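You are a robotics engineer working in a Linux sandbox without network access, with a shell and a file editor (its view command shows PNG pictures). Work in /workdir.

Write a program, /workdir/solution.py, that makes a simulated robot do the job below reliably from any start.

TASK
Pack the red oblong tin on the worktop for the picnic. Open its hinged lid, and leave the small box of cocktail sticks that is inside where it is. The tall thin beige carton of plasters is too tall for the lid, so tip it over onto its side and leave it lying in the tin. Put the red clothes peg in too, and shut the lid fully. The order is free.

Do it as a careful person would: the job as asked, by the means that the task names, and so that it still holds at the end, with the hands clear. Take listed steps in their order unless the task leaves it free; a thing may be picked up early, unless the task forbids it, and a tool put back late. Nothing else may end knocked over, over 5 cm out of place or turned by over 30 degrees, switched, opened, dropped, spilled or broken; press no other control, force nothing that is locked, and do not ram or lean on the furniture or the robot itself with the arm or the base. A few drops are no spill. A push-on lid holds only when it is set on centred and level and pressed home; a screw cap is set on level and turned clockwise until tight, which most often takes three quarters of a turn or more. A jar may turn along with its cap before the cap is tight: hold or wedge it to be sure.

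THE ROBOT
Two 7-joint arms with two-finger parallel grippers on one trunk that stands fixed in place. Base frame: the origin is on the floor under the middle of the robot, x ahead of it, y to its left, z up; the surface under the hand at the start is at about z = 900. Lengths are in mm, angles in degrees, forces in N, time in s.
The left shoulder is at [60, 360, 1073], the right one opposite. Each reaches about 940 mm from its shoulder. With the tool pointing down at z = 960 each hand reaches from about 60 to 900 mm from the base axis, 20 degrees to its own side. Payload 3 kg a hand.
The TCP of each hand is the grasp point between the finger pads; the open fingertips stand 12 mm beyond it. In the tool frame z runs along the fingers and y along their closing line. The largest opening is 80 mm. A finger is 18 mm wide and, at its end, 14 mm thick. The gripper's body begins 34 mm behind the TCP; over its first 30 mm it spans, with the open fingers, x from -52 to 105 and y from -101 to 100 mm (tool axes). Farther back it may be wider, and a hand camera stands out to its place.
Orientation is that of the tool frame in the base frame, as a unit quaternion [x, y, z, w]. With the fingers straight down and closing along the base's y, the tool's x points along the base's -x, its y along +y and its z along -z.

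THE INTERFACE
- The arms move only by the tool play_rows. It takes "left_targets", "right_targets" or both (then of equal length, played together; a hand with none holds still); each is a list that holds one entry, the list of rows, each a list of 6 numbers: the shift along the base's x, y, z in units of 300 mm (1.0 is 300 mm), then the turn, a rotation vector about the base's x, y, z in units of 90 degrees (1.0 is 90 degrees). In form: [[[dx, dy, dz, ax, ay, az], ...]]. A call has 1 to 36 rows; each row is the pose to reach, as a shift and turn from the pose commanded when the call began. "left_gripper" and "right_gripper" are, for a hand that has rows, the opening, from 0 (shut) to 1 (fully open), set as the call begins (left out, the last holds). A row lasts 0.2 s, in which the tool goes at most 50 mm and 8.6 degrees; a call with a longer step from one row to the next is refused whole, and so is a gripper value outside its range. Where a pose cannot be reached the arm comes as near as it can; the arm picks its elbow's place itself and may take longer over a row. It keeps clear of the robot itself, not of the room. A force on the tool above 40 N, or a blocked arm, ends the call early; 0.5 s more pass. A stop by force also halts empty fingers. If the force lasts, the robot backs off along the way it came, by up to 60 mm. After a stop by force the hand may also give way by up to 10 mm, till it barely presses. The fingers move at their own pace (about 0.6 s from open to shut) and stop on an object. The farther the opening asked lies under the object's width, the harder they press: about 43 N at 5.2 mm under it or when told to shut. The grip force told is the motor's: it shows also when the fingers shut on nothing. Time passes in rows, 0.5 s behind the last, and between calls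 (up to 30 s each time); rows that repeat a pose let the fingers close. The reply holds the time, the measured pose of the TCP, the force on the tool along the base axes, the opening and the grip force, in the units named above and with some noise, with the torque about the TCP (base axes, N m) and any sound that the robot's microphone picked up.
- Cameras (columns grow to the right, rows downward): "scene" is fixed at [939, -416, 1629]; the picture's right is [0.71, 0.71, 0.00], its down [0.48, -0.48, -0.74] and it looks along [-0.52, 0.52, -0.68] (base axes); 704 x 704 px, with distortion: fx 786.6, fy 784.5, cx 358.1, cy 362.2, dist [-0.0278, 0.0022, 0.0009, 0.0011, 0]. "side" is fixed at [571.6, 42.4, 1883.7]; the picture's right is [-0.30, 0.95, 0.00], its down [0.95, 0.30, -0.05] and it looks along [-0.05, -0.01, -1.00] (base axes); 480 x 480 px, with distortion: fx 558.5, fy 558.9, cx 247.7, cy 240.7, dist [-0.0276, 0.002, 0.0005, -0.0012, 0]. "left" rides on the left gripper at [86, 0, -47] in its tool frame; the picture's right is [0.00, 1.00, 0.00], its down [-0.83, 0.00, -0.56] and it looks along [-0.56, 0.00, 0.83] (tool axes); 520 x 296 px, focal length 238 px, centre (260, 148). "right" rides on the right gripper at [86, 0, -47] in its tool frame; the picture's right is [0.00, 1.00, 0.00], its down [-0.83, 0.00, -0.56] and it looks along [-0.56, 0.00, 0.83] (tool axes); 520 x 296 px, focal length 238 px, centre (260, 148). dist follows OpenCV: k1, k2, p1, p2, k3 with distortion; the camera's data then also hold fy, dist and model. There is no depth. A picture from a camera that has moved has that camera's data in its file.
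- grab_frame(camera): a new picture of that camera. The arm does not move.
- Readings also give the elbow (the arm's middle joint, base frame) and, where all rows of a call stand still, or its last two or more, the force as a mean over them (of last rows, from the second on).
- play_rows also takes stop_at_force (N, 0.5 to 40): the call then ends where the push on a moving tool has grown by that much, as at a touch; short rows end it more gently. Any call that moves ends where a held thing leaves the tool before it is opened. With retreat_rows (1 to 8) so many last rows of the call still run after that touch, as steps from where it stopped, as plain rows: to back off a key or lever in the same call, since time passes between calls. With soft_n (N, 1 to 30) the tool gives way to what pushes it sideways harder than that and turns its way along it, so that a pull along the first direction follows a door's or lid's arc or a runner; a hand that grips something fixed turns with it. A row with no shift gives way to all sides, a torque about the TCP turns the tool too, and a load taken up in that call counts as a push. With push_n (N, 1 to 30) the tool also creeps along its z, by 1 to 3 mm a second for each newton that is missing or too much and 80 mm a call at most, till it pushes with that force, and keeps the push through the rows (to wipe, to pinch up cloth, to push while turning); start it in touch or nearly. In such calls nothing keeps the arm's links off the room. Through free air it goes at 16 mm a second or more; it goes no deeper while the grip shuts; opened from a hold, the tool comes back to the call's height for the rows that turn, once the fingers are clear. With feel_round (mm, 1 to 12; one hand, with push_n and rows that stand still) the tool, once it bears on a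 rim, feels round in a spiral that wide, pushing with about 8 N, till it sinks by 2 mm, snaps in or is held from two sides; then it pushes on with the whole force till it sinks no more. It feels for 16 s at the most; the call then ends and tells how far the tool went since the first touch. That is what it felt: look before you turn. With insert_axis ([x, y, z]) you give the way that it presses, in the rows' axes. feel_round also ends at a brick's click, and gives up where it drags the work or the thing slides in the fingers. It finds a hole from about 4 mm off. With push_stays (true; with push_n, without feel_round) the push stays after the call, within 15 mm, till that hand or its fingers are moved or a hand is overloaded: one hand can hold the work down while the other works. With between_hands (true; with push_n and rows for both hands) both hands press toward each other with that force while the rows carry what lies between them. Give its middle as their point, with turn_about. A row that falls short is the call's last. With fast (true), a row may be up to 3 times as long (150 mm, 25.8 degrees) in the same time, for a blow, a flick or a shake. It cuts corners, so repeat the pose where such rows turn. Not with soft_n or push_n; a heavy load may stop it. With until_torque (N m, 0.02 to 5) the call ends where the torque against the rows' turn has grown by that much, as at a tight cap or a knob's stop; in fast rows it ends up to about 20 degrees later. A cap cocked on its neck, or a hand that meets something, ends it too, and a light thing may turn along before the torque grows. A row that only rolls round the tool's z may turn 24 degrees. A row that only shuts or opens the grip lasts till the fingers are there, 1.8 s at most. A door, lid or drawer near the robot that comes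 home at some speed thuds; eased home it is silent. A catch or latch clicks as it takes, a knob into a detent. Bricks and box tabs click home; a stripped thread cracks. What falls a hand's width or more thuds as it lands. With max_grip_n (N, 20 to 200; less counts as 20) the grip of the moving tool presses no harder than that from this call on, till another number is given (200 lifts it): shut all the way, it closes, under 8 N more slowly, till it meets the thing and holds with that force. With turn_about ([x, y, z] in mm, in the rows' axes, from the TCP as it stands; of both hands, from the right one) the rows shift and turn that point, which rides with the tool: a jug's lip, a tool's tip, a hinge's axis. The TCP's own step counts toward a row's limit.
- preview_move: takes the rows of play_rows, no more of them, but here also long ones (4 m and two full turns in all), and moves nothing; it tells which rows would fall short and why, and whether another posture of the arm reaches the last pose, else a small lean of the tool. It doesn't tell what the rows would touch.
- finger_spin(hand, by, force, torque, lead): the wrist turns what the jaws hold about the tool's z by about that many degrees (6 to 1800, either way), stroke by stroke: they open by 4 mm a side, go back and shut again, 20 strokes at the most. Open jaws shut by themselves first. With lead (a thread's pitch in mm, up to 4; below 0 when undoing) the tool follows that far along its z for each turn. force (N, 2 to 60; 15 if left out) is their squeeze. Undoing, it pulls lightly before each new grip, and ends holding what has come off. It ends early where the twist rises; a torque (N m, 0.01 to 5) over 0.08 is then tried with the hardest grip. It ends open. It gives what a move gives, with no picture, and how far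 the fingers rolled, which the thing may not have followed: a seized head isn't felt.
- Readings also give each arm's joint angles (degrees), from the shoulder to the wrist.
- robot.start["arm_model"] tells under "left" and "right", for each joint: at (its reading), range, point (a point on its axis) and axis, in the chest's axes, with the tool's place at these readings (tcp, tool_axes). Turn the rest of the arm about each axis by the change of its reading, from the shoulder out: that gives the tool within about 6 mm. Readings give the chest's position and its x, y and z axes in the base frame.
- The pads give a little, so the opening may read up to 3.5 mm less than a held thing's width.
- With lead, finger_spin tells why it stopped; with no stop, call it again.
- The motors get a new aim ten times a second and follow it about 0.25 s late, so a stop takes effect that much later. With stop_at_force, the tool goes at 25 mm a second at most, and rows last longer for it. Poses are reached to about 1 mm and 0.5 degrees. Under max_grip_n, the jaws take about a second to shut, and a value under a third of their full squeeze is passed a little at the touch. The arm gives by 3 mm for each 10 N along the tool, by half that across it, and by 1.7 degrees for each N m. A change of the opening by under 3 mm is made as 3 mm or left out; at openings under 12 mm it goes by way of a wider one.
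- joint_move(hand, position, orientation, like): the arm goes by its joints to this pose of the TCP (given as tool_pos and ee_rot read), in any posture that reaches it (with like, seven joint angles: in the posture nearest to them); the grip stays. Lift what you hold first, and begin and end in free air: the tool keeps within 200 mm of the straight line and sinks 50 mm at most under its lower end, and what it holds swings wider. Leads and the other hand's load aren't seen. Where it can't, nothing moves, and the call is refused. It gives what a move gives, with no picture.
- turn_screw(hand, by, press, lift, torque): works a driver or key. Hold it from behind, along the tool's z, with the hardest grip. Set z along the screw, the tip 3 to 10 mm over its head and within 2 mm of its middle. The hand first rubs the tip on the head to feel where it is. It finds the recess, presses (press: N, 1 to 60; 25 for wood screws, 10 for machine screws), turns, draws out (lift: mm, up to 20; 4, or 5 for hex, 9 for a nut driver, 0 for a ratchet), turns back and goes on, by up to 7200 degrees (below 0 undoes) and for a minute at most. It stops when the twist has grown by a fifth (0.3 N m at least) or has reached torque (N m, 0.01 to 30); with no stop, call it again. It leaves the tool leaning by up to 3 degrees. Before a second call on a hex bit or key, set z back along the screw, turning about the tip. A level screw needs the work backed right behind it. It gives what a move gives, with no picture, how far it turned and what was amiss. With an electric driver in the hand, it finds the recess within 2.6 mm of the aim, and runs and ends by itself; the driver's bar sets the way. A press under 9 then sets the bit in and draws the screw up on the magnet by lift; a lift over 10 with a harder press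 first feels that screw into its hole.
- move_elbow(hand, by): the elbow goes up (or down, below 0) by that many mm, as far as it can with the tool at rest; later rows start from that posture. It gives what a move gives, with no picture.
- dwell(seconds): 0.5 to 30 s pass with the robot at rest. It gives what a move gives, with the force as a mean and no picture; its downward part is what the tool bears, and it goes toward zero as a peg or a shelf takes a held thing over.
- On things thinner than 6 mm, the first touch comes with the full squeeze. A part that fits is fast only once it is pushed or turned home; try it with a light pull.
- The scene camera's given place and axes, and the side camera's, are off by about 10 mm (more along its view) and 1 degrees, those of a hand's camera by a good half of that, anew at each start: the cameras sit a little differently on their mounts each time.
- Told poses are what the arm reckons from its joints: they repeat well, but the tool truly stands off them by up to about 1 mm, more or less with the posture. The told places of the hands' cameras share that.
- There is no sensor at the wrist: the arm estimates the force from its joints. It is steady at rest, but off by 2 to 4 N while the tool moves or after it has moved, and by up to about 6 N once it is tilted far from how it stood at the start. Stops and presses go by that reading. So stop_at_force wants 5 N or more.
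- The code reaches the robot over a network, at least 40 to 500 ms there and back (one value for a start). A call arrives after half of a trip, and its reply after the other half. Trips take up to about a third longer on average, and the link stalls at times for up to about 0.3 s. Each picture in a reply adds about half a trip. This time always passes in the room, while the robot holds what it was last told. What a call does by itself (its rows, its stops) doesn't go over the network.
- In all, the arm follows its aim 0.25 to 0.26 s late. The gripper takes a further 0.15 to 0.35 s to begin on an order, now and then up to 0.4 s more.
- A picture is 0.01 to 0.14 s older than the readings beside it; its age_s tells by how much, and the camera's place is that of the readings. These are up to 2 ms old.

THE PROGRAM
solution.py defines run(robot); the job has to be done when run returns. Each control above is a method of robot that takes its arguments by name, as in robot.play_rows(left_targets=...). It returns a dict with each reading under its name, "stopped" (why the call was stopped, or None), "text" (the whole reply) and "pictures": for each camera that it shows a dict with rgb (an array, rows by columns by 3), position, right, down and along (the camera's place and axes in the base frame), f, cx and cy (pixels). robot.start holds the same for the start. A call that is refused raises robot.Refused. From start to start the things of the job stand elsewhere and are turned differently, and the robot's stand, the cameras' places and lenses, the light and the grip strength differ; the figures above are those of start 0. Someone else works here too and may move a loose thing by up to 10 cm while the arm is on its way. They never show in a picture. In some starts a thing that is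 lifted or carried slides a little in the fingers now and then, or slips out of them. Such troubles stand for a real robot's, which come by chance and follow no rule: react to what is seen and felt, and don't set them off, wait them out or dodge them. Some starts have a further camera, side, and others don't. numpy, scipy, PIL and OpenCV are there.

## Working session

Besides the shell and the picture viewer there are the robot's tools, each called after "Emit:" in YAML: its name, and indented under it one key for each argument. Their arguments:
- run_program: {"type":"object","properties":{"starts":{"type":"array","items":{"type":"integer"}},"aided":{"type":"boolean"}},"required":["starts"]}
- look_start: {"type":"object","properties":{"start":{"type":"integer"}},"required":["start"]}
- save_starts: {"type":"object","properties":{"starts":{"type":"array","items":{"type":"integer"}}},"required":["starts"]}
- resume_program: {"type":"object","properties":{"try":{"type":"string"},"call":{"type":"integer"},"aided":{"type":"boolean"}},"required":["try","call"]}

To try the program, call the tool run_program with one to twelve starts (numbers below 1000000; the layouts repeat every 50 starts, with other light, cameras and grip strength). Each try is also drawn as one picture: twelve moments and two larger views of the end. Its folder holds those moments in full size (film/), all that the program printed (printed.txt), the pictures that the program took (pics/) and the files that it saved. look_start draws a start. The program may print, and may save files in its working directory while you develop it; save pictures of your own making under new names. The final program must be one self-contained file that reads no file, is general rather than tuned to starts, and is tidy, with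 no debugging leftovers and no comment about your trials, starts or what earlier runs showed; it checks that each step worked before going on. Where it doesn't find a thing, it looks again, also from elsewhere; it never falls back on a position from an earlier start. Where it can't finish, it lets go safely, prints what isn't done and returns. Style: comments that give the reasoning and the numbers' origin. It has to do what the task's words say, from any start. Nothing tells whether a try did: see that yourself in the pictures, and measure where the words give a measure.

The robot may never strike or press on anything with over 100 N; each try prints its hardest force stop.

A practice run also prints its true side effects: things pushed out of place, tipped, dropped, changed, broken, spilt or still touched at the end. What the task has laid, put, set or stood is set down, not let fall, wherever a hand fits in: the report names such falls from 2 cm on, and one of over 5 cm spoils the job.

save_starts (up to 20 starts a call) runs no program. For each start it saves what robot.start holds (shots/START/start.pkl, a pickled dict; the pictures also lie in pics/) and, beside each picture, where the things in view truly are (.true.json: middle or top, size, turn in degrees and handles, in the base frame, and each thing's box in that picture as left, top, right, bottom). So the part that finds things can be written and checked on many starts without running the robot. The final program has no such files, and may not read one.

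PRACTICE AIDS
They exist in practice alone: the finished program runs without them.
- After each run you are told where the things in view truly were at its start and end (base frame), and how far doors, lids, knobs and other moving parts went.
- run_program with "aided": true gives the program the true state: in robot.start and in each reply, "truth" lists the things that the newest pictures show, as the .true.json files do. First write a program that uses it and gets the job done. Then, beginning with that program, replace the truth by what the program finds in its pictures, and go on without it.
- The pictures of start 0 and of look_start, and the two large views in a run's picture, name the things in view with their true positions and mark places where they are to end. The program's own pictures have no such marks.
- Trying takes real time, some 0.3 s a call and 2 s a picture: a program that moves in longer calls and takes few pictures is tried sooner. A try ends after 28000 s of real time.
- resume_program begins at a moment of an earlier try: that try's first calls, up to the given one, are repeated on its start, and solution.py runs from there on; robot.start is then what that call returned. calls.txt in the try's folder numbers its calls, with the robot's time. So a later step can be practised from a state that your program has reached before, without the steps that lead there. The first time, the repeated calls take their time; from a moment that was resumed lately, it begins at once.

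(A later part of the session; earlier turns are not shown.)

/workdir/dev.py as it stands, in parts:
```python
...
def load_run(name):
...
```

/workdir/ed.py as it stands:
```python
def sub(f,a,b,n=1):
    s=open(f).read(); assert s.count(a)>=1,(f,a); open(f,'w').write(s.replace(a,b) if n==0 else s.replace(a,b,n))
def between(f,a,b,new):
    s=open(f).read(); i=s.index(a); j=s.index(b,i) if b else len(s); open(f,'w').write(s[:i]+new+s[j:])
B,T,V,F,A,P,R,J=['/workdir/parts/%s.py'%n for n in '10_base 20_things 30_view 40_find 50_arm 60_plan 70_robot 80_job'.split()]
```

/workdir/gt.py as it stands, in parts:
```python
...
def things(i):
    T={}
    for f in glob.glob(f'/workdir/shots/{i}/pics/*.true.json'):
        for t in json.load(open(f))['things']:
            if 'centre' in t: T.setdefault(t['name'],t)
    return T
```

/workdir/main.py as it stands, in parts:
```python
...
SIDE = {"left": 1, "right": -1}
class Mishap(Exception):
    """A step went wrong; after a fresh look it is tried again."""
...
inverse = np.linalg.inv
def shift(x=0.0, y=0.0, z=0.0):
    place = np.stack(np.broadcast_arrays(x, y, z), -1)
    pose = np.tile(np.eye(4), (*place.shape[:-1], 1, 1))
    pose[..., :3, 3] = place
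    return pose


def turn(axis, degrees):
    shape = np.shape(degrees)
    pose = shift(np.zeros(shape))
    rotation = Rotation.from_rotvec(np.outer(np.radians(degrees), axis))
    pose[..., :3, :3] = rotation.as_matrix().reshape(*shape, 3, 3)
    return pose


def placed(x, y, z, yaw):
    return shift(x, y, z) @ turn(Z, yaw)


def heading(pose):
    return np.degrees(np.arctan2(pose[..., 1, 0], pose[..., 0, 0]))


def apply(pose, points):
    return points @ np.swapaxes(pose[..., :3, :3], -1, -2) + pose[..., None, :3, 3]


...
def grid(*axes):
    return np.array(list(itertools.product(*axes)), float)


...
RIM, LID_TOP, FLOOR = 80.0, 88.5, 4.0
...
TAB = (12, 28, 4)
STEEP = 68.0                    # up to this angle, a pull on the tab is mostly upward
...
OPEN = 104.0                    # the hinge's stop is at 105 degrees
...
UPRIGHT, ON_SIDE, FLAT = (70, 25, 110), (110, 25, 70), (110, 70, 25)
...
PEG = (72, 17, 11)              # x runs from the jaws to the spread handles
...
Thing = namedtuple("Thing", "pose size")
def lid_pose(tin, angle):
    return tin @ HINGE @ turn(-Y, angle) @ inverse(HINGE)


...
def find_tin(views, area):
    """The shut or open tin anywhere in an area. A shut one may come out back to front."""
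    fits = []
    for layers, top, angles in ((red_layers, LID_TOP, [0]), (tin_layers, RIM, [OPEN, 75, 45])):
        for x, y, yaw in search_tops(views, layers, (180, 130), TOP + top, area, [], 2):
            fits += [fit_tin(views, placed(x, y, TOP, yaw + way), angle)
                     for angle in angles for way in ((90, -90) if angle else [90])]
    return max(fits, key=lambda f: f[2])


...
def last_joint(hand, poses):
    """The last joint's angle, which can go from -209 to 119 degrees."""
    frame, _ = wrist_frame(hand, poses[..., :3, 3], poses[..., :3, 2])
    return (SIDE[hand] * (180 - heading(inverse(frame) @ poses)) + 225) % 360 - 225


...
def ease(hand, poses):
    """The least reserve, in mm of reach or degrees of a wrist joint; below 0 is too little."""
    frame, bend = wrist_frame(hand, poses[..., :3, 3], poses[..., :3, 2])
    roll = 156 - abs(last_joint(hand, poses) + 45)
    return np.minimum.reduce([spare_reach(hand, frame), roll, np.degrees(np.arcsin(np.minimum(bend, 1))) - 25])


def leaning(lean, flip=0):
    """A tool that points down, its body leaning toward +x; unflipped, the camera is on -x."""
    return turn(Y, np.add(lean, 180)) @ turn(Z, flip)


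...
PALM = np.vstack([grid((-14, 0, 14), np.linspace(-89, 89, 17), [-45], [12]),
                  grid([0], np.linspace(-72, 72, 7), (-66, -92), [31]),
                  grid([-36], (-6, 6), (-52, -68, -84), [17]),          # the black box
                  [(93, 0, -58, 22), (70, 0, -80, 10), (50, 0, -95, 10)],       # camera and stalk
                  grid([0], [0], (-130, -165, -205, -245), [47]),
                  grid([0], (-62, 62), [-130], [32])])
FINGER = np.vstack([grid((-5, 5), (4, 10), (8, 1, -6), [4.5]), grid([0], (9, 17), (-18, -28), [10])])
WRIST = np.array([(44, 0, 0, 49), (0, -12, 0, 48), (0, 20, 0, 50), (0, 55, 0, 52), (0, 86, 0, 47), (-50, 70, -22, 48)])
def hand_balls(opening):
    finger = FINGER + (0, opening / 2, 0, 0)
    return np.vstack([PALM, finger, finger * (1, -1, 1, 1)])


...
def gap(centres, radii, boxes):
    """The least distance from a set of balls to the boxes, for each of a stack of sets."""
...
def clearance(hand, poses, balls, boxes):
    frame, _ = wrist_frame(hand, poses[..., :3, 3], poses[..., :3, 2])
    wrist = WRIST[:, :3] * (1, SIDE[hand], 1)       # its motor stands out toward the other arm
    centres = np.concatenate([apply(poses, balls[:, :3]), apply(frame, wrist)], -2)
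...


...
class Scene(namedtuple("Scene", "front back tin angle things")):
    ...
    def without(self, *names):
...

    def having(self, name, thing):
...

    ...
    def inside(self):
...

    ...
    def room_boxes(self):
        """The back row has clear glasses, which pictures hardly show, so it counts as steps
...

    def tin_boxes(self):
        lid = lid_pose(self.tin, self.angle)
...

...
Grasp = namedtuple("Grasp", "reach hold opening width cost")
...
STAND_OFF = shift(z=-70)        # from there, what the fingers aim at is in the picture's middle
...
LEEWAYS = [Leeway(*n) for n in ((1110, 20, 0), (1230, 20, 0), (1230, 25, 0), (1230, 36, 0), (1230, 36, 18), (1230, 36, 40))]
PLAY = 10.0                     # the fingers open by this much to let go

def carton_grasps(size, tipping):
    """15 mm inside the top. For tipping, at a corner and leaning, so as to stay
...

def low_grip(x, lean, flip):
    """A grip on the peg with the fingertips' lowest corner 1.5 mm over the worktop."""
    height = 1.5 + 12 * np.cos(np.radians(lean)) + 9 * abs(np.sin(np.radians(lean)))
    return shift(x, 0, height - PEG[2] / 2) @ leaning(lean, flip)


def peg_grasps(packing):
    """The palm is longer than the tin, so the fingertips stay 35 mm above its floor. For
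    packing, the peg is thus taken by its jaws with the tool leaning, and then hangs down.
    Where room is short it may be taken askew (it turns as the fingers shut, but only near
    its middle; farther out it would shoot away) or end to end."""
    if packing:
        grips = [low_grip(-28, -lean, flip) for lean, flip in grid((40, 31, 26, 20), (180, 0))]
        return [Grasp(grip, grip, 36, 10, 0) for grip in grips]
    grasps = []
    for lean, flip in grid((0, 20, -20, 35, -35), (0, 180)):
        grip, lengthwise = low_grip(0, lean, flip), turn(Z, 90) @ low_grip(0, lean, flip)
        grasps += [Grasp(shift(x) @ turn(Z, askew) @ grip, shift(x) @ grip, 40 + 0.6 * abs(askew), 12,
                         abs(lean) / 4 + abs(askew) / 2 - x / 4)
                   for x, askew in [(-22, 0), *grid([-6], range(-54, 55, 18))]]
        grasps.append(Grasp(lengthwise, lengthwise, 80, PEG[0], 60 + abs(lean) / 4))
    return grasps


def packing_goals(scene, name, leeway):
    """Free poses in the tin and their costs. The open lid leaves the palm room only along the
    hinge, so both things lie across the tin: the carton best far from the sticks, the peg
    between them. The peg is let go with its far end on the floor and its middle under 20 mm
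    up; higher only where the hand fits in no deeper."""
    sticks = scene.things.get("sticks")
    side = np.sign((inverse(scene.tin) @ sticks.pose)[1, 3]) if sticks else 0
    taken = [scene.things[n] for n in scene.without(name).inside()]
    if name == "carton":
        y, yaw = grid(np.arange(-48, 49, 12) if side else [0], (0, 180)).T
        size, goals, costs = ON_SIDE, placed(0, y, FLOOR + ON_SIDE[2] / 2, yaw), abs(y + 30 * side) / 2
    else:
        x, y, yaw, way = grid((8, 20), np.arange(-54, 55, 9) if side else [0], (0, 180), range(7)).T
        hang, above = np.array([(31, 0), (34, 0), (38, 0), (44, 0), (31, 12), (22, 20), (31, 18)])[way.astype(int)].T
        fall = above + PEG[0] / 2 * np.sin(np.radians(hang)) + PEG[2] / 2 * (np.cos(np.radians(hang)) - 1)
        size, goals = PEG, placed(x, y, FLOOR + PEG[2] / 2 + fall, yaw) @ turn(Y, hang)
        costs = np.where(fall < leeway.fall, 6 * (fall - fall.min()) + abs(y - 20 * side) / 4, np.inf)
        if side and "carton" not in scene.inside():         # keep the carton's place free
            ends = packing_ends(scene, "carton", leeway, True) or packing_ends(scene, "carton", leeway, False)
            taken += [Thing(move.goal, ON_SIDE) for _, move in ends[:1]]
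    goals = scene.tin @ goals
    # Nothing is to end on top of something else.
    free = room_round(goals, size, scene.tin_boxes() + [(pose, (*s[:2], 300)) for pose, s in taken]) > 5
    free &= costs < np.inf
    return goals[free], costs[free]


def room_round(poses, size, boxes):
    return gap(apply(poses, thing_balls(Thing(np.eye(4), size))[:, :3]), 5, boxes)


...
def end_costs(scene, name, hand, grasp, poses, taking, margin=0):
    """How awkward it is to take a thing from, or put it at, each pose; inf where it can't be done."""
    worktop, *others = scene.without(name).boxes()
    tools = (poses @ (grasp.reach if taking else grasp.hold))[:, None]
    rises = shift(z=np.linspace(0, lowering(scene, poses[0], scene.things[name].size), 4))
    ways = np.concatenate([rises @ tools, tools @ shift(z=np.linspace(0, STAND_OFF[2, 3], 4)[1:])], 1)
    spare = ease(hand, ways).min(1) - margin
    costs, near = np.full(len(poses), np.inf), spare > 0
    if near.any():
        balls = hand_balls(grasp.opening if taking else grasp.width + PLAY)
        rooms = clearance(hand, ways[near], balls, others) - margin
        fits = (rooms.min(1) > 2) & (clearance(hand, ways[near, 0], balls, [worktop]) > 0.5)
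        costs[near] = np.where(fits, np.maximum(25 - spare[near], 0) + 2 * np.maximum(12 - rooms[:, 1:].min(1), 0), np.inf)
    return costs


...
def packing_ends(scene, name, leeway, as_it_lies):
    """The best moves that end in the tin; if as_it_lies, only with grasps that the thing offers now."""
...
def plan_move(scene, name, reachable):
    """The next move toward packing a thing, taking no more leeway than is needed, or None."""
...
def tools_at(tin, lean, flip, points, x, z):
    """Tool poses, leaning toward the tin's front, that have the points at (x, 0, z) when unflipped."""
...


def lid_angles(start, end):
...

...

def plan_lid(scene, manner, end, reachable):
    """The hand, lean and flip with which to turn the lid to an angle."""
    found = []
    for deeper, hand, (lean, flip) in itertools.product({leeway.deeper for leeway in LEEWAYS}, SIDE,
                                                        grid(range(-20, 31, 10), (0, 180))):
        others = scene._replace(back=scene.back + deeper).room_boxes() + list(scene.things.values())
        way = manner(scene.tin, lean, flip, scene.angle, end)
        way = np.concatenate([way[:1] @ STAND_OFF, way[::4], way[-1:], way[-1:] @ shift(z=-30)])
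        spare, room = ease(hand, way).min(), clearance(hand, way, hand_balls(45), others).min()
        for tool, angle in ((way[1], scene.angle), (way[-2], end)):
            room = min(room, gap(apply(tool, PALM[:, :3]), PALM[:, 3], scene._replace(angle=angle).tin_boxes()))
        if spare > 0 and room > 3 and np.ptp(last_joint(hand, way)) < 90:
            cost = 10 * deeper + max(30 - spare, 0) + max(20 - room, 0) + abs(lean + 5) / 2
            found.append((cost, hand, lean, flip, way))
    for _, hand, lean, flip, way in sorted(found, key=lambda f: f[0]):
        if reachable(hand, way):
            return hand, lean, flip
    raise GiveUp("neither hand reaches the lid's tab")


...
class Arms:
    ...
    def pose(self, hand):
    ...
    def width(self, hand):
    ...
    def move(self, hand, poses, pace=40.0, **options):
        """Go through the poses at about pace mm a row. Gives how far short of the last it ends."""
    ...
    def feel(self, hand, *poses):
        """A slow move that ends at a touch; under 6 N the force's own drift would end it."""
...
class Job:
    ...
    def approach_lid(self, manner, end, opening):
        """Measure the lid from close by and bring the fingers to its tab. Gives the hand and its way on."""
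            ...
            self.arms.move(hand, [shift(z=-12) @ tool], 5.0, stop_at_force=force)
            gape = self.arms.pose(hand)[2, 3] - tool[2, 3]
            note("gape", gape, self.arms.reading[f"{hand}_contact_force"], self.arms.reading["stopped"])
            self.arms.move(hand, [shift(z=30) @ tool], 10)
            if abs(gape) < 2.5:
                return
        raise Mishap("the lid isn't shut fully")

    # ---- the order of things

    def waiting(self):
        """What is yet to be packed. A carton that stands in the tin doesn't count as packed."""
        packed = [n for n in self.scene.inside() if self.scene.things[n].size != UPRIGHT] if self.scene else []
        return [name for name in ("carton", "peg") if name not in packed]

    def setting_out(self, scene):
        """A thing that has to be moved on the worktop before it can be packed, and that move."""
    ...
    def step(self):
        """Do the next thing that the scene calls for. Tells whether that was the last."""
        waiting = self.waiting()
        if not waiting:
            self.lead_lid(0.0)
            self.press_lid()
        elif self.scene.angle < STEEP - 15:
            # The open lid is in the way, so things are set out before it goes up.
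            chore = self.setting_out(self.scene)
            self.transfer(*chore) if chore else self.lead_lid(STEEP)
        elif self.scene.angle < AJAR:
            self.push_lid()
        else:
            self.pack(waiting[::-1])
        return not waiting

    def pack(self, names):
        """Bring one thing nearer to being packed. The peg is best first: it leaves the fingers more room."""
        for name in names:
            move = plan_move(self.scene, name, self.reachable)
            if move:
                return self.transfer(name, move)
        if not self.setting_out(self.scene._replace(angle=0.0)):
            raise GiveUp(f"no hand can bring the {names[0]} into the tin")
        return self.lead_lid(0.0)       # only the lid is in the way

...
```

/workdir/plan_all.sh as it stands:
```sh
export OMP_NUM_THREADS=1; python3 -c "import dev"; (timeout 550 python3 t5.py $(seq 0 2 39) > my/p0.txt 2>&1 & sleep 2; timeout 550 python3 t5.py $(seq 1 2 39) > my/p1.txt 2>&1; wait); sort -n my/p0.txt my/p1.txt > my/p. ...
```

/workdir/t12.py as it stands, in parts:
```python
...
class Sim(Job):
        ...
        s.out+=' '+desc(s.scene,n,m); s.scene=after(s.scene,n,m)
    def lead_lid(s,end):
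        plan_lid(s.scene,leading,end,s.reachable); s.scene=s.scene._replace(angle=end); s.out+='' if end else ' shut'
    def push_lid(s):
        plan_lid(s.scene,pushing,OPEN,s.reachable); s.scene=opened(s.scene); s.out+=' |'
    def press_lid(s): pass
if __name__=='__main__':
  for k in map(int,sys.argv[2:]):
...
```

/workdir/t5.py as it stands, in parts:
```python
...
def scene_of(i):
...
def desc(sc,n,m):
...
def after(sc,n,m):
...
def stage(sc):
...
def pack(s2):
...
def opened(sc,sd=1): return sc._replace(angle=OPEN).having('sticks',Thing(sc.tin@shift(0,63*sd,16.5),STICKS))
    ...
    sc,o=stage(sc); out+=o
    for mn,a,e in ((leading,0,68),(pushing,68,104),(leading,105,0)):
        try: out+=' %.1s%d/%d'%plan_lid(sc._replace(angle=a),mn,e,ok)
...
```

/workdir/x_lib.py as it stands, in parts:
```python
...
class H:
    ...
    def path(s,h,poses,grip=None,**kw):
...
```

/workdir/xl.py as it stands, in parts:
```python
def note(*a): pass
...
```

```bash
cd /workdir; cut -c1-190 runs/013_start30/log.txt | head -50
```

```text
   38 v7 tin (669.0 -66.9 900.0|169.2 p-0.0) 0.00 0.65
   38 v7 carton (635.9 352.9 955.0|79.2 p-0.0)h110 0.60
   38 v7 peg (556.3 -73.6 905.5|-93.5 p-0.0)h11 0.67
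   76 v8 lettering [0.04 None]
   76 v8 move carton right (634.0 120.0 935.0|106.1 p90.0) 0.00 (605.7 148.3 955.0|-45.0 p-45.0)
   82 v9 carton (640.6 355.2 955.0|71.8 p-0.0)h110 0.67 (580.5 304.5 955.0|34.3 p-0.0)h110 0.35
   92 v10 width 24.30 25
   94 v11 width 24.30 25
  104 v12 width 24.30 25
  107 v12 put short 1.11 None
  113 v13 carton (632.8 120.0 935.0|134.5 p-0.0)h70 0.94 (632.6 120.0 935.0|134.5 p-0.0)h70 0.94
  113 v13 move peg right (634.0 -240.0 905.5|90.0 p-0.0) 37.25 (634.0 -246.0 916.5|90.0 p-35.0)
  120 v14 peg (556.1 -73.6 905.5|-93.5 p-0.0)h11 0.75 (556.1 -73.6 905.5|-93.5 p-0.0)h11 0.75
  130 v15 width 12.10 12
  132 v16 width 12.10 12
  150 v17 width 12.10 12
  152 v17 put short 1.20 None
  159 v18 peg (635.0 -235.5 905.5|90.0 p-0.0)h11 0.76 (635.0 -235.5 905.5|90.0 p-0.0)h11 0.76
  159 v18 lid right 0.00 0.00
  166 v19 tin (668.0 -66.4 900.0|-11.1 p-0.0) 0.00 0.71
  183 v19 lid short 0.71 27.90 None
  188 v19 lid right -10.00 0.00
  190 v20 tin (674.5 -68.4 900.0|-11.1 p-0.0) 72.80 0.65
  200 v20 push short 1.57 None
  205 v21 tin (671.5 -66.9 900.0|-10.8 p-0.0) 102.50 0.69
  205 v21 inside sticks (683.2 -4.7 916.5|169.4 p-0.0)h25 0.91 (-0.2 63.3 16.5|-179.8 p-0.0)
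  205 v21 move peg right (692.8 -61.8 939.3|169.2 p31.0) 0 (710.8 -65.2 963.1|169.2 p-9.0)
  217 v22 peg (634.8 -236.0 905.5|90.4 p-0.0)h11 0.76 (634.8 -236.0 905.5|90.4 p-0.0)h11 0.76
  225 v23 width 10.10 10
  227 v24 width 10.10 10
  234 v25 width 10.10 10
  234 v25 tin (670.5 -67.9 900.0|-11.1 p-0.0) 93.50 0.73
  239 v25 put short 1.36 None
  250 v26 tin (671.5 -66.9 900.0|-10.8 p-0.0) 102.50 0.70
  250 v26 inside peg (692.9 -77.9 909.5|-172.5 p-0.0)h11 0.68 (23.1 -6.8 9.5|-161.7 p-0.0)
  250 v26 cpu 46.89
```

```bash
cd /workdir; python3 - <<'E'
from dev import *
V,C=load_run('013_start30')
sc=V[26].scene; sc=sc.having('peg',Thing(placed(692.9,-77.9,909.5,-172.5),PEG))
print(sc.front,sc.back,sc.angle,{n:(inverse(sc.tin)@t.pose)[:3,3] for n,t in sc.things.items()})
for y in range(-60,30,6):
  g=sc.tin@placed(0,y,39,np.array([0,180.]))
  r=room_round(g,ON_SIDE,sc.tin_boxes()+[(p,(*s[:2],300)) for n,(p,s) in sc.things.items() if n!='carton'])
  out=[]
  for h in SIDE:
    cs=[(gr.cost+end_costs(sc,'carton',h,gr,sc.things['carton'].pose[None],True)[0],gr.cost+end_costs(sc,'carton',h,gr,g,False).min()) for gr in carton_grasps(ON_SIDE,False)]
    cs=np.array(cs); out.append((h,int(np.isfinite(cs[:,0]).sum()),int(np.isfinite(cs[:,1]).sum()),int(np.isfinite(cs.sum(1)).sum())))
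  print(y,r.round(),out)
E
```

```text
514.0 800.0 102.5 {'carton': array([-73.08, 176.33,  35.  ]), 'sticks': array([-0.17, 63.28, 16.5 ]), 'peg': array([23.09, -6.79,  9.5 ])}
-60 [8. 8.] [('left', 11, 0, 0), ('right', 20, 0, 0)]
-54 [8. 8.] [('left', 11, 0, 0), ('right', 20, 0, 0)]
-48 [8. 8.] [('left', 11, 0, 0), ('right', 20, 0, 0)]
-42 [4. 4.] [('left', 11, 0, 0), ('right', 20, 0, 0)]
-36 [-0. -0.] [('left', 11, 0, 0), ('right', 20, 6, 2)]
-30 [-6. -6.] [('left', 11, 0, 0), ('right', 20, 6, 2)]
-24 [-12. -12.] [('left', 11, 0, 0), ('right', 20, 4, 1)]
-18 [-13. -13.] [('left', 11, 0, 0), ('right', 20, 4, 1)]
-12 [-12. -12.] [('left', 11, 0, 0), ('right', 20, 4, 1)]
-6 [-13. -13.] [('left', 11, 2, 0), ('right', 20, 4, 1)]
0 [-12. -12.] [('left', 11, 2, 0), ('right', 20, 4, 1)]
6 [-13. -13.] [('left', 11, 2, 0), ('right', 20, 4, 1)]
12 [-11. -11.] [('left', 11, 2, 0), ('right', 20, 4, 1)]
18 [-6. -6.] [('left', 11, 2, 0), ('right', 20, 4, 1)]
24 [0. 0.] [('left', 11, 0, 0), ('right', 20, 2, 1)]
```

```bash
cd /workdir; cat > t15.py <<'E'
from dev import *
import re
# peg and carton in the tin: planned against landed (tin frame)
for r in sorted(set(sum([glob.glob('runs/'+a+'*') for a in sys.argv[1:]],[]))):
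    if not os.path.exists(r+'/log.pkl'): continue
    V,C=load_run(r[5:]); L=open(r+'/log.txt').read().split('\n'); last={}
    for l in L:
        m=re.match(r'\s*\d+ v(\d+) move (\w+) (\w+) \((\S+) (\S+) (\S+)\|(\S+) p(\S+)\)',l)
        if m: last[m[2]]=m
        k=re.match(r'\s*\d+ v(\d+) inside (peg|carton) \S+ \S+ \S+ \S+ (\S+) \((\S+) (\S+) (\S+)\|(\S+)',l)
        if k and float(k[3])>0.45 and k[2] in last:
            m=last.pop(k[2]); tin=V[int(m[1])+1].scene.tin; g=inverse(tin)@placed(*map(float,m.groups()[3:7]))
            print(r[5:],k[2],'tin %.0f'%heading(tin),'plan',g[:3,3].round(),'%.0f hang %s'%(heading(g),m[8]),'landed',k[4],k[5],k[7],'q',k[3])
E
python3 t15.py 009 012 013 | sort -k2,2 -s
```

```text
012_start22 carton tin -122 plan [ -0. -24.  39.] -0 hang -0.0 landed 0.4 -26.1 -178.1 q 0.77
012_start23 carton tin -55 plan [-0. 24. 39.] -180 hang -0.0 landed 0.3 22.6 -179.7 q 0.83
012_start3 carton tin 67 plan [  0. -12.  39.] 0 hang -0.0 landed 1.1 -11.2 0.1 q 0.89
012_start39 carton tin 82 plan [  0. -24.  39.] -0 hang -0.0 landed -0.2 -23.4 0.8 q 0.84
012_start8 carton tin -145 plan [  0. -24.  39.] 0 hang -0.0 landed -1.0 -26.8 -179.7 q 0.87
013_start19 carton tin -102 plan [ -0. -36.  39.] 180 hang -0.0 landed -0.9 -39.0 175.3 q 0.66
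013_start35 carton tin -124 plan [ -0. -24.  39.] -180 hang -0.0 landed 2.1 -25.6 180.0 q 0.85
013_start38 carton tin 19 plan [ -0. -24.  39.] 0 hang -0.0 landed -0.7 -24.5 -0.2 q 0.76
013_start6 carton tin -83 plan [  0. -36.  39.] 180 hang -0.0 landed -0.2 -39.2 -174.4 q 0.62
012_start22 peg tin -122 plan [20. 18. 27.] 0 hang 31.0 landed 18.4 18.3 -179.0 q 0.70
012_start23 peg tin -55 plan [20. -9. 27.] 0 hang 31.0 landed 16.3 -10.7 1.3 q 0.74
012_start3 peg tin 67 plan [20. 18. 39.] -180 hang 31.0 landed -12.2 26.1 161.4 q 0.69
012_start39 peg tin 82 plan [ 8. 18. 27.] 0 hang 31.0 landed 5.1 16.1 4.2 q 0.65
012_start8 peg tin -145 plan [20. 18. 27.] -0 hang 31.0 landed 19.9 17.8 4.7 q 0.67
013_start19 peg tin -102 plan [ 8. 18. 27.] -0 hang 31.0 landed 8.6 19.9 0.8 q 0.71
013_start30 peg tin -11 plan [20.  9. 39.] -180 hang 31.0 landed 23.1 -6.8 -161.7 q 0.68
013_start35 peg tin -122 plan [20. 18. 27.] 0 hang 31.0 landed 25.5 16.8 1.6 q 0.64
013_start38 peg tin 18 plan [20. 27. 27.] -0 hang 31.0 landed 20.2 28.4 1.7 q 0.71
013_start6 peg tin -83 plan [20. 18. 29.] -0 hang 34.0 landed 14.1 12.5 6.0 q 0.67
```

```bash
cd /workdir; rm -rf my/parts_013; cp -r parts my/parts_013; python3 - <<'E'
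from ed import *
sub(A,"(8, 1, -6), [4.5])","(7.5, 1, -6), [4.5])")
between(P,"def low_grip","def packing_goals",'''def low_grip(x, lean, flip):
    """A grip on the peg with the fingertips' lowest corner 0.5 mm over the worktop."""
    height = 0.5 + 12 * np.cos(np.radians(lean)) + 9 * abs(np.sin(np.radians(lean)))
    return shift(x, 0, height - PEG[2] / 2) @ leaning(lean, flip)


def peg_grasps(packing):
    """The palm is longer than the tin, so the fingertips stay 35 mm above its floor. For
    packing, the peg is thus taken by its jaws with the tool leaning, and then hangs down.
    Where room is short it may be taken askew (it turns as the fingers shut) or end to end.

    The peg tapers, so it bears on the corner of each pad that points to its handles. Beyond
    a lean of 26 degrees that corner would ride over its upper edge and squeeze it out."""
    if packing:
        grips = [(low_grip(-28, -lean, flip), lean - 20) for lean, flip in grid((20, 26), (180, 0))]
        return [Grasp(grip, grip, 36, 10, cost) for grip, cost in grips]
    grasps = []
    for lean, flip in grid((0, 20, -20, 35), (0, 180)):
        grip, lengthwise = low_grip(0, lean, flip), turn(Z, 90) @ low_grip(0, lean, flip)
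        grasps += [Grasp(shift(x) @ turn(Z, askew) @ grip, shift(x) @ grip, 40 + 0.6 * abs(askew), 12,
                         abs(lean) / 4 + abs(askew) / 2 - x / 2)
                   for x, askew in [(-22, 0), *grid([-6], range(-54, 55, 18))] if abs(askew) + abs(lean) < 57]
        grasps.append(Grasp(lengthwise, lengthwise, 80, PEG[0], 60 + abs(lean) / 4))
    return grasps


''')
between(P,"    if name == \"carton\":\n        y, yaw","def room_round",'''    if name == "carton":
        y, yaw, askew = grid(np.arange(-48, 49, 12) if side else [0], (0, 180), (0, 14, -14) if side else [0]).T
        size, goals = ON_SIDE, placed(0, y, FLOOR + ON_SIDE[2] / 2, yaw + askew)
        costs = abs(y + 33 * side) / 2 + 2 * abs(askew)
    else:
        x, y, yaw, way = grid((8, 20), np.arange(-54, 55, 9) if side else [0], (0, 180), range(len(HANGS))).T
        hang, above = HANGS[way.astype(int)].T
        fall = above + PEG[0] / 2 * np.sin(np.radians(hang)) + PEG[2] / 2 * (np.cos(np.radians(hang)) - 1)
        size, goals = PEG, placed(x, y, FLOOR + PEG[2] / 2 + fall, yaw) @ turn(Y, hang)
        costs = np.where(fall < leeway.fall, 6 * (fall - fall.min()) + above + abs(y - 20 * side) / 4, np.inf)
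        if side and "carton" not in scene.inside():         # keep the carton's place free
            ends = packing_ends(scene, "carton", leeway, True) or packing_ends(scene, "carton", leeway, False)
            taken += [Thing(move.goal, ON_SIDE) for _, move in ends[:1]]
    goals = scene.tin @ goals
    # Nothing is to end on top of something else.
    room = room_round(goals, size, scene.tin_boxes() + [(pose, (*s[:2], 300)) for pose, s in taken])
    free = (room > 2) & (costs < np.inf)
    return goals[free], (costs + 10 * np.maximum(6 - room, 0))[free]


''')
sub(P,"PLAY = 10.0 ","""# Ways to let the peg go: how steeply it hangs, and how far its low end is above the tin's floor.
HANGS = np.array([(31, 0), (34, 0), (38, 0), (44, 0), (23, 6), (17, 14), (26, 12), (11, 22), (20, 22)])
PLAY = 10.0 """)
sub(P,"[worktop]) > 0.5)","[worktop]) > 0)")
sub(P,"def plan_lid(",'''def shutting(tin, lean, flip, start, end):
    """The tool's poses as shut fingers push the lid's top, from 8 degrees behind it. Their
    tips lie 27 mm inside the tab's end, on which their sides bear while the lid leans back."""
    angles = lid_angles(start + 8, end)
    slant = np.radians(np.minimum(angles + lean, 90))
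    beyond = np.radians(angles + lean) - slant
    tips = shift(50, 0, LID_TOP + 9 * abs(np.sin(slant)) / np.cos(beyond) + 27 * np.tan(beyond))
    return tools_at(tin, lean, flip, lid_pose(tin, angles) @ tips, 0 * angles, 12)


def plan_lid(''')
between(J,"    def press_lid","    # ---- the order",'''    def shut_lid(self):
        """Push the lid over and home. The fingers' height then tells if it is: 2 mm are 1 degree."""
        hand, way = self.approach_lid(shutting, 0.0, 0)
        short = self.arms.move(hand, way[:-1], 7.0, stop_at_force=12)
        note("shut short", short, self.arms.reading["stopped"])
        for force in (8, 24) if short < 20 else ():     # the task gives 24 N as the most that a clip takes
            self.arms.move(hand, [shift(z=-12) @ way[-1]], 5.0, stop_at_force=force)
            gape = self.arms.pose(hand)[2, 3] - way[-1, 2, 3]
            note("gape", gape, self.arms.reading[f"{hand}_contact_force"], self.arms.reading["stopped"])
            self.arms.move(hand, [way[-1] @ shift(z=-30)], 10)
            if abs(gape) < 2.5:
                self.scene = self.scene._replace(angle=0.0)
                return
        self.arms.feel(hand, self.arms.pose(hand) @ shift(z=-30))
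        raise Mishap("the lid isn't shut fully")

''')
sub(J,"""            self.lead_lid(0.0)
            self.press_lid()""","            self.shut_lid()")
sub(J,"return self.lead_lid(0.0) ","return self.shut_lid()    ")
sub(J,"self.lead_lid(STEEP)","self.lift_lid()")
between(J,"    def lead_lid","    def push_lid",'''    def lift_lid(self):
        """Raise the lid by its tab, pinched so lightly (2.2 mm under its width) that it swivels between the pads."""
        hand, way = self.approach_lid(leading, STEEP, 45)
        try:
            if self.arms.grip(hand, TAB[1] - 2.2) < TAB[1] - 0.8:
                self.tab_missed.append(self.scene.tin)
                raise Mishap("the tab isn't between the fingers")
            short = self.arms.move(hand, way, 7.0, stop_at_force=12)
            note("lid short", short, self.arms.width(hand), self.arms.reading["stopped"])
            self.scene = self.scene._replace(angle=STEEP)
            if short > 12 or self.arms.width(hand) < TAB[1] - 0.8:
                raise Mishap("the lid didn't go all the way up")
        finally:
            self.arms.grip(hand, 45)
            self.arms.feel(hand, self.arms.pose(hand) @ shift(z=-30))

''')
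sub(F,"[OPEN, 75, 45]","[OPEN, 75, 45, 20]")
sub('t5.py',"(leading,105,0)","(shutting,105,0)")
between('t12.py',"    def lead_lid","if __name__",'''    def lift_lid(s):
        plan_lid(s.scene,leading,STEEP,s.reachable); s.scene=s.scene._replace(angle=STEEP)
    def shut_lid(s):
        plan_lid(s.scene,shutting,0.,s.reachable); s.scene=s.scene._replace(angle=0.); s.out+=' shut'
    def push_lid(s):
        plan_lid(s.scene,pushing,OPEN,s.reachable); s.scene=opened(s.scene); s.out+=' |'
''')
E
cp my/p.txt my/p_013.txt; sh plan_all.sh; cat my/p.txt
```

```text
0 (595 -84 52) cl0 pl26 l-10/180 r0/0 r0/0 | Pl18@27 Cl0@-36 6s
1 (703 23 -175) cl10 pr11 l10/0 l20/0 LIDFAILS | Pl18@27 Cl0@-36 4s
2 (626 -14 -96) cl5 pl65 l-10/0 l-10/0 l-10/0 | Pr18@27 Cr0@-36 | Pr18@-27 Cr0@36 16s
3 (698 -178 67) cl10 pr60!2 r0/0 r-10/0 r-10/0 | Pr24@18!1 Cr23@-12 10s
4 (566 -116 -164) cl5 l0/0 r-10/180 r0/180 | Pr18@27 Cl0@-36 6s
5 (590 23 -171) cl10 l-10/0 l0/0 l10/180 | Pr18@27 Cl0@-36 3s
6 (707 175 -84) cl5 pr11 l-10/0 l-10/0 l-10/0 | Pl19@18 Cr10@-36 | Pl19@-18 Cl28@12 10s
7 (656 -20 77) cr0 pr30 pl26 r-10/0 r-10/0 r-10/0 | Pl18@27 Cl0@-36 10s
8 (628 70 -146) cl0 pr60!2 l-10/0 l0/0 l0/180 | Pr18@27 Cl0@-36 5s
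9 (562 -197 -6) cl10 r0/0 r0/0 l-10/180 | Pr18@27 Cr5@-36 5s
10 (682 -53 15) cr10 pr26 r-10/0 r-10/0 l-10/180 | Pr29@-9 Cl0@24 | Pr24@9 Cl0@36 31s
11 (597 67 7) cl10 pr21 l0/0 l-10/0 r-10/180 | Pr19@18 Cl5@-36 5s
12 (576 58 -176) cl0 l-10/0 l0/0 l0/180 | Pr18@27 Cl0@-36 4s
13 (593 -261 172) cl5 pr17 r-10/0 r-10/0 r0/180 | Pr18@27 Cr0@-36 7s
14 (627 34 36) cl0 l0/0 l-10/0 l-10/180 | Pr18@27 Cl0@-12 | Pr18@-27 Cl0@36 5s
15 (614 -118 -85) cr5 pr26 r-10/180 r-10/180 r-10/180 | Pr18@27 Cr0@-36 10s
16 (682 -39 -122) cr10 pr26 r0/180 r20/180 LIDFAILS | Pr18@27 Cr0@-36 14s
17 (660 -53 -86) cr0 pr3 r-10/180 l-20/0 l-10/0 | Pr18@27 Cr0@-36 8s
18 (659 58 172) cl10 l0/0 l10/0 LIDFAILS | Pr18@27 Cl0@-36 | Pr18@-27 Cl0@36 4s
19 (670 -54 -101) cl10 cr9 r0/180 r10/180 l-10/0 | Pr18@27 Cr0@-36 22s
20 (663 69 -18) cl5 l-10/0 l0/0 r-10/180 | Pr19@0 Cl5@-36 3s
21 (577 46 -173) cl5 l-10/0 l0/0 l0/180 | Pr18@27 Cl0@-36 4s
22 (653 -20 -122) cl5 pr30!3 pr3 l-10/0 l-10/0 l0/180 | Pr18@27 Cl0@-36!1 | Pr18@-27 Cr0@36 30s
23 (673 104 -55) cl0 pr21 l-10/0 l-10/0 l-10/0 | Pr19@-9 Cr0@-36 6s
24 (703 33 22) cl5 pr3 l-10/0 l-10/0 l-10/180 | Pl18@27 Cl5@0 4s
25 (651 38 127) cl10 l0/180 l10/180 r0/180 | pl16 Pr18@27 Cl0@-36 7s
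26 (566 9 -180) cl10 pr8 l-10/0 l0/0 r10/180 | Pr18@27 Cl0@-36 | Pr18@-27 Cl0@36 5s
27 (639 128 -88) cl0 pr3 l0/0 l-10/0 l-10/0 | Pr19@18 Cr0@-36 10s
28 (605 62 145) cl5 pl8 l-10/180 l0/180 r10/180 | Pl18@27 Cl0@-36 6s
29 (621 44 -131) cr10 pr12 l-10/0 l-10/0 l-10/180 | Pr18@27 Cr0@-36 13s
30 (668 -67 -11) cl5 pl65 r-10/0 r-10/0 l-10/180 | Pr19@-9 Cl9@-36 | Pr19@-18 Cr23@24 6s
31 (565 -141 -91) cl10 pr3 l-10/0 l-10/0 r-10/180 | Pr18@27 Cr0@-24 5s
32 (629 -94 -161) cr5 pr11 r-10/180 r10/180 r10/180 | Pr18@27 Cl0@-36 6s
33 (603 -65 47) cl10 l-10/180 l-10/180 l-10/180 | Pr18@27 Cl0@-36 4s
34 (676 -96 -125) cl5 r0/180 r10/180 LIDFAILS | Pr18@27 Cr0@-36 | Pr18@-27 Cr0@12 6s
35 (620 -89 -122) cl0 cr0 r-10/180 r0/180 l-10/180 | Pr18@27 Cr0@-36 28s
36 (661 74 -2) cl5 pr3 l0/0 l-10/0 r-10/180 | Pl19@18 Cl9@-36 4s
37 (594 -114 132) cr10 pr60 r-10/0 r-10/0 r-10/180 | Pl18@27 Cl0@-36 9s
38 (689 12 19) cl0 pr21 l-10/0 l-10/0 l-10/180 | Pr18@27 Cl5@0 | Pr19@-27 Cl0@36 7s
39 (637 -119 82) cl5 pr26!3 pr21 r0/0 r-10/0 r-10/0 | Pl18@27 Cl5@-24 7s
```

```bash
cd /workdir; sed -E 's/ [lr]-?[0-9]+\/[0-9]+//g; s/\([^)]*\)//' my/p_013.txt | cut -c1-60 | pr -2 -t -w130
```

```text
0  cl0 pl19 | Pl18@18 Cl0@-36 7s				 20  cl5 | Pr18@-9 Cl5@-36 3s
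1  cl0 pr6 | Pl18@18 Cl0@-36 4s					 21  cr10 | Pr18@18 Cl0@-24 5s
2  cl5 pr16 | Pr18@18 Cr0@-36 | Pr18@-18 Cr0@24 20s		 22  cl5 pr34!2 | Pr18@18 Cl14@-24 | Pr18@-18 Cl14@24 9s
3  cl10 pr60!2 | Pr30@18!1 Cr14@-12 13s				 23  cl0 pr20 | Pr18@-9 Cr0@-36 8s
4  cl0 | Pr18@18 Cl0@-36 8s					 24  cl5 | Pr18@9 Cl10@-24 2s
5  cl10 | Pr18@18 cl0 Cl0@-24 9s				 25  cl10 | Pr18@18 Cl0@-36 5s
6  cl5 pr2 | Pl18@18 Cr14@-36 | Pl19@-18 Cl19@12 15s		 26  cl10 pr6 | pr6 Pr18@18 Cl0@-24 | Pr18@-18 Cl0@24 9s
7  cr0 pr28 pl19 | Pl18@18 Cl0@-36 16s				 27  cl0 pr2 | Pr18@9 Cr0@-36 11s
8  cl0 pr34!2 pr20 | Pr18@18 Cl0@-24 9s				 28  cl5 pl6 | Pl18@18 Cl0@-36 8s
9  cl10 | Pr18@27 Cr5@-36 5s					 29  cr10 pl6 | Pl18@18 Cr0@-36 14s
10  cr10 pl10 | Pr30@-9 Cl0@24 | Pr30@0 Cl0@36 32s		 30  cl0 pr37 | Pr19@-9 Cl4@-36 | Pr19@-18 Cl10@36 9s
11  cl10 pr34 | Pr19@18 Cl9@-36 4s				 31  cl10 pr10 | Pr18@18 Cr0@-24 5s
12  cl0 | Pr18@18 Cl0@-24 3s					 32  cr5 pr6 | Pr18@18 Cl0@-36 6s
13  cl5 pr16 | Pr18@18 Cr0@-36 7s				 33  cl10 | Pr18@18 Cl0@-36 3s
14  cl0 | Pr18@18 Cl0@-12 | Pr18@-18 Cl0@24 5s			 34  cl5 | Pr18@18 Cr0@-36 | Pr18@-18 Cr4@24 7s
15  cr5 pr24 | Pr18@18 Cr0@-24 15s				 35  cl10 | Pr18@18 Cr9@-24!1 49s
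16  cr10 pr24 | Pr18@18 Cr0@-36 21s				 36  cl5 pr6 | Pl19@18 Cl4@-36 4s
17  cr0 pr2 | Pr18@18 Cr0@-36 11s				 37  cr10 pr34 | Pl18@18 Cl0@-36 10s
18  cl10 | Pr18@18 Cl0@-36 | Pr18@-18 Cl0@24 3s			 38  cr10 pr20 | Pr18@27 Cl5@0 | Pr18@0 Cl0@36 6s
19  cl10 cr9 | Pr18@18 Cr0@-36 28s				 39  cl5 pr24!3 pr20 | Pl18@18 Cl5@-24 9s
```

```bash
cd /workdir; cat > t16.py <<'E'
from t5 import *
sc,o=stage(scene_of(5)); sc=opened(sc)
g,c=packing_goals(sc,'peg',LEEWAYS[0]); G=inverse(sc.tin)@g
for gr in peg_grasps(True):
    e=end_costs(sc,'peg','right',gr,g,False)
    print([(G[i,:3,3].round().tolist(),round(heading(G[i])),round(c[i],1),round(e[i],1)) for i in np.argsort(c+e)[:4]])
for i in (1,16,18,34):
    sc,o=stage(scene_of(i)); sc=sc._replace(angle=104.)
    for hand in SIDE:
      for flip in (0,180):
        out=[]
        for lean in range(-20,31,10):
            way=shutting(sc.tin,lean,flip,104,0); way = np.concatenate([way[:1] @ STAND_OFF, way[::4], way[-1:], way[-1:] @ shift(z=-30)])
            out.append('%d:%.0f/%.0f/%.0f/%.0f'%(lean,ease(hand,way).min(),clearance(hand,way,hand_balls(45),sc._replace(back=sc.back+40).room_boxes()).min(),gap(apply(way[1], PALM[:, :3]), PALM[:, 3], sc.tin_boxes()),np.ptp(last_joint(hand,way))))
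        print(i,hand,flip,*out)
E
python3 t16.py
```

```text
[([8.0, -9.0, 27.0], 0, np.float64(7.2), np.float64(inf)), ([8.0, -9.0, 29.0], 0, np.float64(15.9), np.float64(inf)), ([8.0, -9.0, 29.0], 0, np.float64(24.5), np.float64(inf)), ([8.0, -9.0, 27.0], 180, np.float64(7.2), np.float64(inf))]
[([8.0, -9.0, 27.0], 0, np.float64(7.2), np.float64(inf)), ([8.0, -9.0, 29.0], 0, np.float64(15.9), np.float64(inf)), ([8.0, -9.0, 29.0], 0, np.float64(24.5), np.float64(inf)), ([8.0, -9.0, 27.0], 180, np.float64(7.2), np.float64(inf))]
[([8.0, 27.0, 27.0], 0, np.float64(1.8), np.float64(3.2)), ([20.0, 27.0, 27.0], 0, np.float64(1.8), np.float64(4.3)), ([8.0, 18.0, 29.0], 0, np.float64(9.1), np.float64(6.4)), ([20.0, 18.0, 29.0], 0, np.float64(9.1), np.float64(7.3))]
[([8.0, 27.0, 27.0], 180, np.float64(1.8), np.float64(0.0)), ([20.0, 27.0, 27.0], 180, np.float64(1.8), np.float64(0.0)), ([20.0, 18.0, 29.0], 180, np.float64(9.1), np.float64(0.0)), ([8.0, 18.0, 29.0], 180, np.float64(9.1), np.float64(0.0))]
1 left 0 -20:-181/-33/20/5 -10:-140/-19/13/4 0:-97/-1/6/7 10:-55/6/-3/12 20:-16/14/-10/21 30:6/20/-20/34
1 left 180 -20:-181/16/22/5 -10:-140/40/17/4 0:-97/60/11/7 10:-55/65/5/12 20:-16/60/0/21 30:6/54/-7/34
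1 right 0 -20:-212/-33/20/4 -10:-169/-19/13/4 0:-125/-1/6/6 10:-80/6/-3/9 20:-41/14/-10/17 30:-19/20/-20/30
1 right 180 -20:-212/16/22/4 -10:-169/40/17/4 0:-125/60/11/6 10:-80/65/5/9 20:-41/60/0/17 30:-19/54/-7/30
16 left 0 -20:-28/90/20/6 -10:-21/89/13/11 0:-12/88/6/14 10:-3/89/-3/18 20:6/90/-10/19 30:16/90/-20/18
16 left 180 -20:-28/90/22/6 -10:-21/89/17/11 0:-12/88/11/14 10:-3/89/5/18 20:5/90/0/19 30:1/85/-7/18
16 right 0 -20:-160/90/20/4 -10:-118/89/13/4 0:-75/88/6/7 10:-32/89/-3/12 20:-23/90/-10/358 30:-23/90/-20/357
16 right 180 -20:-160/90/22/4 -10:-118/89/17/4 0:-75/88/11/7 10:-32/89/5/12 20:8/90/0/21 30:5/85/-7/33
18 left 0 -20:-148/12/20/2 -10:-104/27/13/2 0:-58/44/6/5 10:-12/51/-3/9 20:7/59/-10/15 30:-4/61/-20/30
18 left 180 -20:-148/61/22/2 -10:-104/84/17/2 0:-58/80/11/5 10:-12/76/5/9 20:7/70/0/15 30:-4/61/-7/30
18 right 0 -20:-165/12/20/6 -10:-128/27/13/6 0:-90/44/6/9 10:-51/51/-3/15 20:-15/59/-10/23 30:8/61/-20/34
18 right 180 -20:-165/61/22/6 -10:-128/84/17/6 0:-90/80/11/9 10:-51/76/5/15 20:-15/70/0/23 30:8/61/-7/34
34 left 0 -20:-49/82/20/9 -10:-43/89/13/11 0:-35/88/6/14 10:-27/88/-3/16 20:-18/83/-10/17 30:-9/75/-20/16
34 left 180 -20:-49/82/22/9 -10:-43/89/17/11 0:-35/88/11/14 10:-27/88/5/16 20:-18/83/0/17 30:-9/75/-7/16
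34 right 0 -20:-131/82/20/3 -10:-90/89/13/4 0:-47/88/6/8 10:-21/88/-3/14 20:-23/83/-10/358 30:-23/75/-20/357
34 right 180 -20:-131/82/22/3 -10:-90/89/17/4 0:-47/88/11/8 10:-4/88/5/14 20:11/83/0/22 30:5/75/-7/34
```

```bash
cd /workdir; python3 - <<'E'
from ed import *
between(P,"def shutting","def plan_lid",'''def shutting(tin, lean, flip, start, end):
    """The tool's poses as shut fingers push the lid over, from 6 degrees behind it. While it leans
    against them, they overlap the tab's end by 17 mm; then their tips bear on its top."""
    angles = lid_angles(start + 6, end)
    slant = np.radians(np.minimum(angles + lean, 90))
    beyond = np.radians(angles + lean) - slant
    tips = shift(77 - 17 * np.cos(beyond) + 9 * np.sin(beyond) - 12 * np.cos(slant), 0,
                 LID_TOP + 17 * np.sin(beyond) + 9 * np.cos(beyond) * abs(np.sin(slant)))
    return tools_at(tin, lean, flip, lid_pose(tin, angles) @ tips, 0 * angles, 12)


''')
sub(P,"grid(range(-20, 31, 10), (0, 180))","grid(range(-20, 41, 10), (0, 180))")
sub(P,'''lowest corner 0.5 mm over the worktop."""
    height = 0.5 + 12''','''lowest corner on the worktop."""
    height = 12''')
sub(P,'''        grips = [(low_grip(-28, -lean, flip), lean - 20) for lean, flip in grid((20, 26), (180, 0))]
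        return [Grasp(grip, grip, 36, 10, cost) for grip, cost in grips]
''','''        return [Grasp(grip, grip, 36, 10, 0) for grip in (low_grip(-29, -26, 0), low_grip(-29, -26, 180))]
''')
sub(P,"[worktop]) > 0)","[worktop]) > -0.5)")
sub(P,"[(31, 0), (34, 0), (38, 0), (44, 0), (23, 6), (17, 14), (26, 12), (11, 22), (20, 22)]","[(34, 0), (38, 0), (44, 0), (26, 7), (17, 14), (26, 13), (11, 22), (20, 22)]")
E
sh plan_all.sh; sed -E 's/\([^)]*\)//' my/p.txt
```

```text
0  cl0 pr16 l-10/180 r0/0 r0/0 | Pl19@18 Cl0@-36 9s
1  cl10 pr11 l10/0 l20/0 l30/180 | Pl19@18 Cl0@-36 4s
2  cl5 pl65 l-10/0 l-10/0 l-10/0 | Pr19@18 Cr0@-36 | Pr19@-18 Cr0@36 23s
3  cl10 pr60!2 r0/0 r-10/0 r0/0 | Pr34@18!1 Cr23@-12 16s
4  cl5 l0/0 r-10/180 r0/0 | Pr19@18 Cl0@-36 8s
5  cl10 l-10/0 l0/0 l10/0 | Pr19@18 Cl0@-36 5s
6  cl5 pr11 l-10/0 l-10/0 l-10/0 | Pl19@18 Cr10@-36 | Pl19@-18 Cl28@12 14s
7  cr0 pr30 pl26 r-10/0 r-10/0 r-10/0 | Pl19@18 Cl0@-36 16s
8  cl0 pr60!2 l-10/0 l0/0 l10/0 | Pr19@18 Cl0@-36 8s
9  cl10 r0/0 r0/0 l-10/0 | Pr19@18 Cr5@-36 7s
10  cr10 pl12 r-10/0 r-10/0 l-10/0 | Pr34@-9 Cl0@24 | Pr34@-27 Cl0@36 45s
11  cl10 pr21 l0/0 l-10/0 l0/0 | Pr19@18 Cl5@-36 6s
12  cl0 l-10/0 l0/0 l0/0 | Pr19@18 Cl0@-36 5s
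13  cl5 pr17 r-10/0 r-10/0 r0/0 | Pr19@18 Cr0@-36 9s
14  cl0 l0/0 l-10/0 l-10/180 | Pr19@18 Cl0@-12 | Pr19@-18 Cl0@36 6s
15  cr5 pr26 r-10/180 r-10/180 l-10/0 | Pr19@18 Cr0@-36 13s
16  cr10 pr26 r0/180 r20/180 r20/180 | Pr19@18 Cr0@-36 21s
17  cr0 pr3 r-10/180 l-20/0 l-10/0 | Pr19@18 Cr0@-36 10s
18  cl10 pl3 l0/0 l10/0 l20/0 | Pl19@18 Cl0@-36 | Pl19@-18 Cl0@36 6s
19  cl10 cr9 r0/180 r10/180 l-10/0 | Pr19@18 Cr0@-36 32s
20  cl5 l-10/0 l0/0 l0/0 | Pr19@0 Cl5@-36 4s
21  cl5 l-10/0 l0/0 l0/0 | Pr19@18 Cl0@-36 5s
22  cl5 pr30!3 pr3 l-10/0 l-10/0 l10/0 | Pr19@18 Cl0@-36!1 | Pr19@-18 Cr0@36 42s
23  cl0 pr21 l-10/0 l-10/0 l0/0 | Pr19@-9 Cr0@-36 9s
24  cl5 pr11 l-10/0 l-10/0 l-10/0 | Pl19@27 Cl5@0 5s
25  cl10 l0/180 l10/180 r30/0 | Pr19@18 Cl0@-36 5s
26  cl10 pr8 l-10/0 l0/0 r10/0 | Pr19@18 Cl0@-36 | Pr19@-18 Cl0@36 7s
27  cl0 pr3 l0/0 l-10/0 l0/0 | Pr19@18 Cr0@-36 18s
28  cl5 pr8 l-10/180 l0/180 r20/0 | Pr19@18 Cl0@-36 7s
29  cr10 pl12 l-10/0 l-10/0 l0/0 | pl8 Pl19@18 Cr0@-36 24s
30  cl5 pl65 r-10/0 r-10/0 l-10/0 | Pl19@0 Cl9@-36 | Pl19@-9 Cr23@24 9s
31  cl10 pr3 l-10/0 l-10/0 l-10/0 | Pr19@18 Cr0@-24 7s
32  cr5 pr11 r-10/180 r10/180 r10/0 | Pr19@18 Cl0@-36 9s
33  cl10 l-10/180 l-10/180 l0/180 | Pr19@18 Cl0@-36 6s
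34  cl5 r0/180 r10/180 r20/180 | Pr19@18 Cr0@-36 | Pr19@-18 Cr0@12 9s
35  cl0 cr0 r-10/180 r0/180 r10/180 | Pr19@18 Cr0@-36 43s
36  cl5 pr3 l0/0 l-10/0 l0/0 | Pl19@18 Cl9@-36 6s
37  cr10 pr60 r-10/0 r-10/0 r-10/0 | Pl19@18 Cl0@-36 14s
38  cl0 pr21 l-10/0 l-10/0 l-10/0 | Pr19@27 Cl5@0 | Pr19@-18 Cl0@36 9s
39  cl5 pr26!3 pr21 r0/0 r-10/0 r0/0 | Pl19@18 Cl5@-24 9s
```

```bash
cd /workdir; cat > t16.py <<'E'
from t5 import *
for i in map(int,sys.argv[1:]):
    sc,o=stage(scene_of(i)); sc=opened(sc)
    g,c=packing_goals(sc,'carton',LEEWAYS[0]); 
    out=[]
    for h in SIDE:
        ok_=np.min([end_costs(sc,'carton',h,gr,g,False) for gr in carton_grasps(ON_SIDE,False)],0)<np.inf
        out.append(sorted(set((inverse(sc.tin)@g[ok_])[:,1,3].round().astype(int).tolist())))
    s2=sc.without('carton'); 
    g=sc.tin@placed(20,np.arange(-54,55,9),9.5+34,180)@turn(Y,20)
    for h in SIDE:
        ok_=np.min([end_costs(sc,'peg',h,gr,g,False) for gr in peg_grasps(True)],0)<np.inf
        out.append((inverse(sc.tin)@g[ok_])[:,1,3].round().astype(int).tolist())
    print(i,out)
    m=plan_move(sc,'carton',ok); print(desc(sc,'carton',m),pack(after(sc,'carton',m)))
E
python3 t16.py 3 10 30 24 38
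```

```text
3 [[12], [-24, -12, 0, 12, 24], [45], [-18, -9, 0, 9, 18, 27, 36, 45]]
Cr23@-12  FAILS
10 [[0, 12, 24], [-12, 0, 12, 24], [27, 36, 45], [-27, -18, -9, 0, 9, 18, 27, 36, 45]]
Cl0@24  Pr34@-27
30 [[-36, -24, -12, 0, 12, 24], [-48, -36, -24, -12, 0, 12, 24], [], [-45, -36, -27, -18, -9, 0, 9, 18, 27, 36, 45]]
Cl9@-36  pl11 Pr34@18
24 [[-48, -36, -24, -12, 0, 12, 24], [-36, -12, 0, 12, 24], [-9, 0, 9, 18, 27, 36, 45], []]
Cl5@0  FAILS
38 [[-48, -36, -24, -12, 0, 12, 24], [-48, -36, -24, -12, 0, 12, 24], [-9, 0, 9, 18, 27, 36, 45], []]
Cl5@0  FAILS
```

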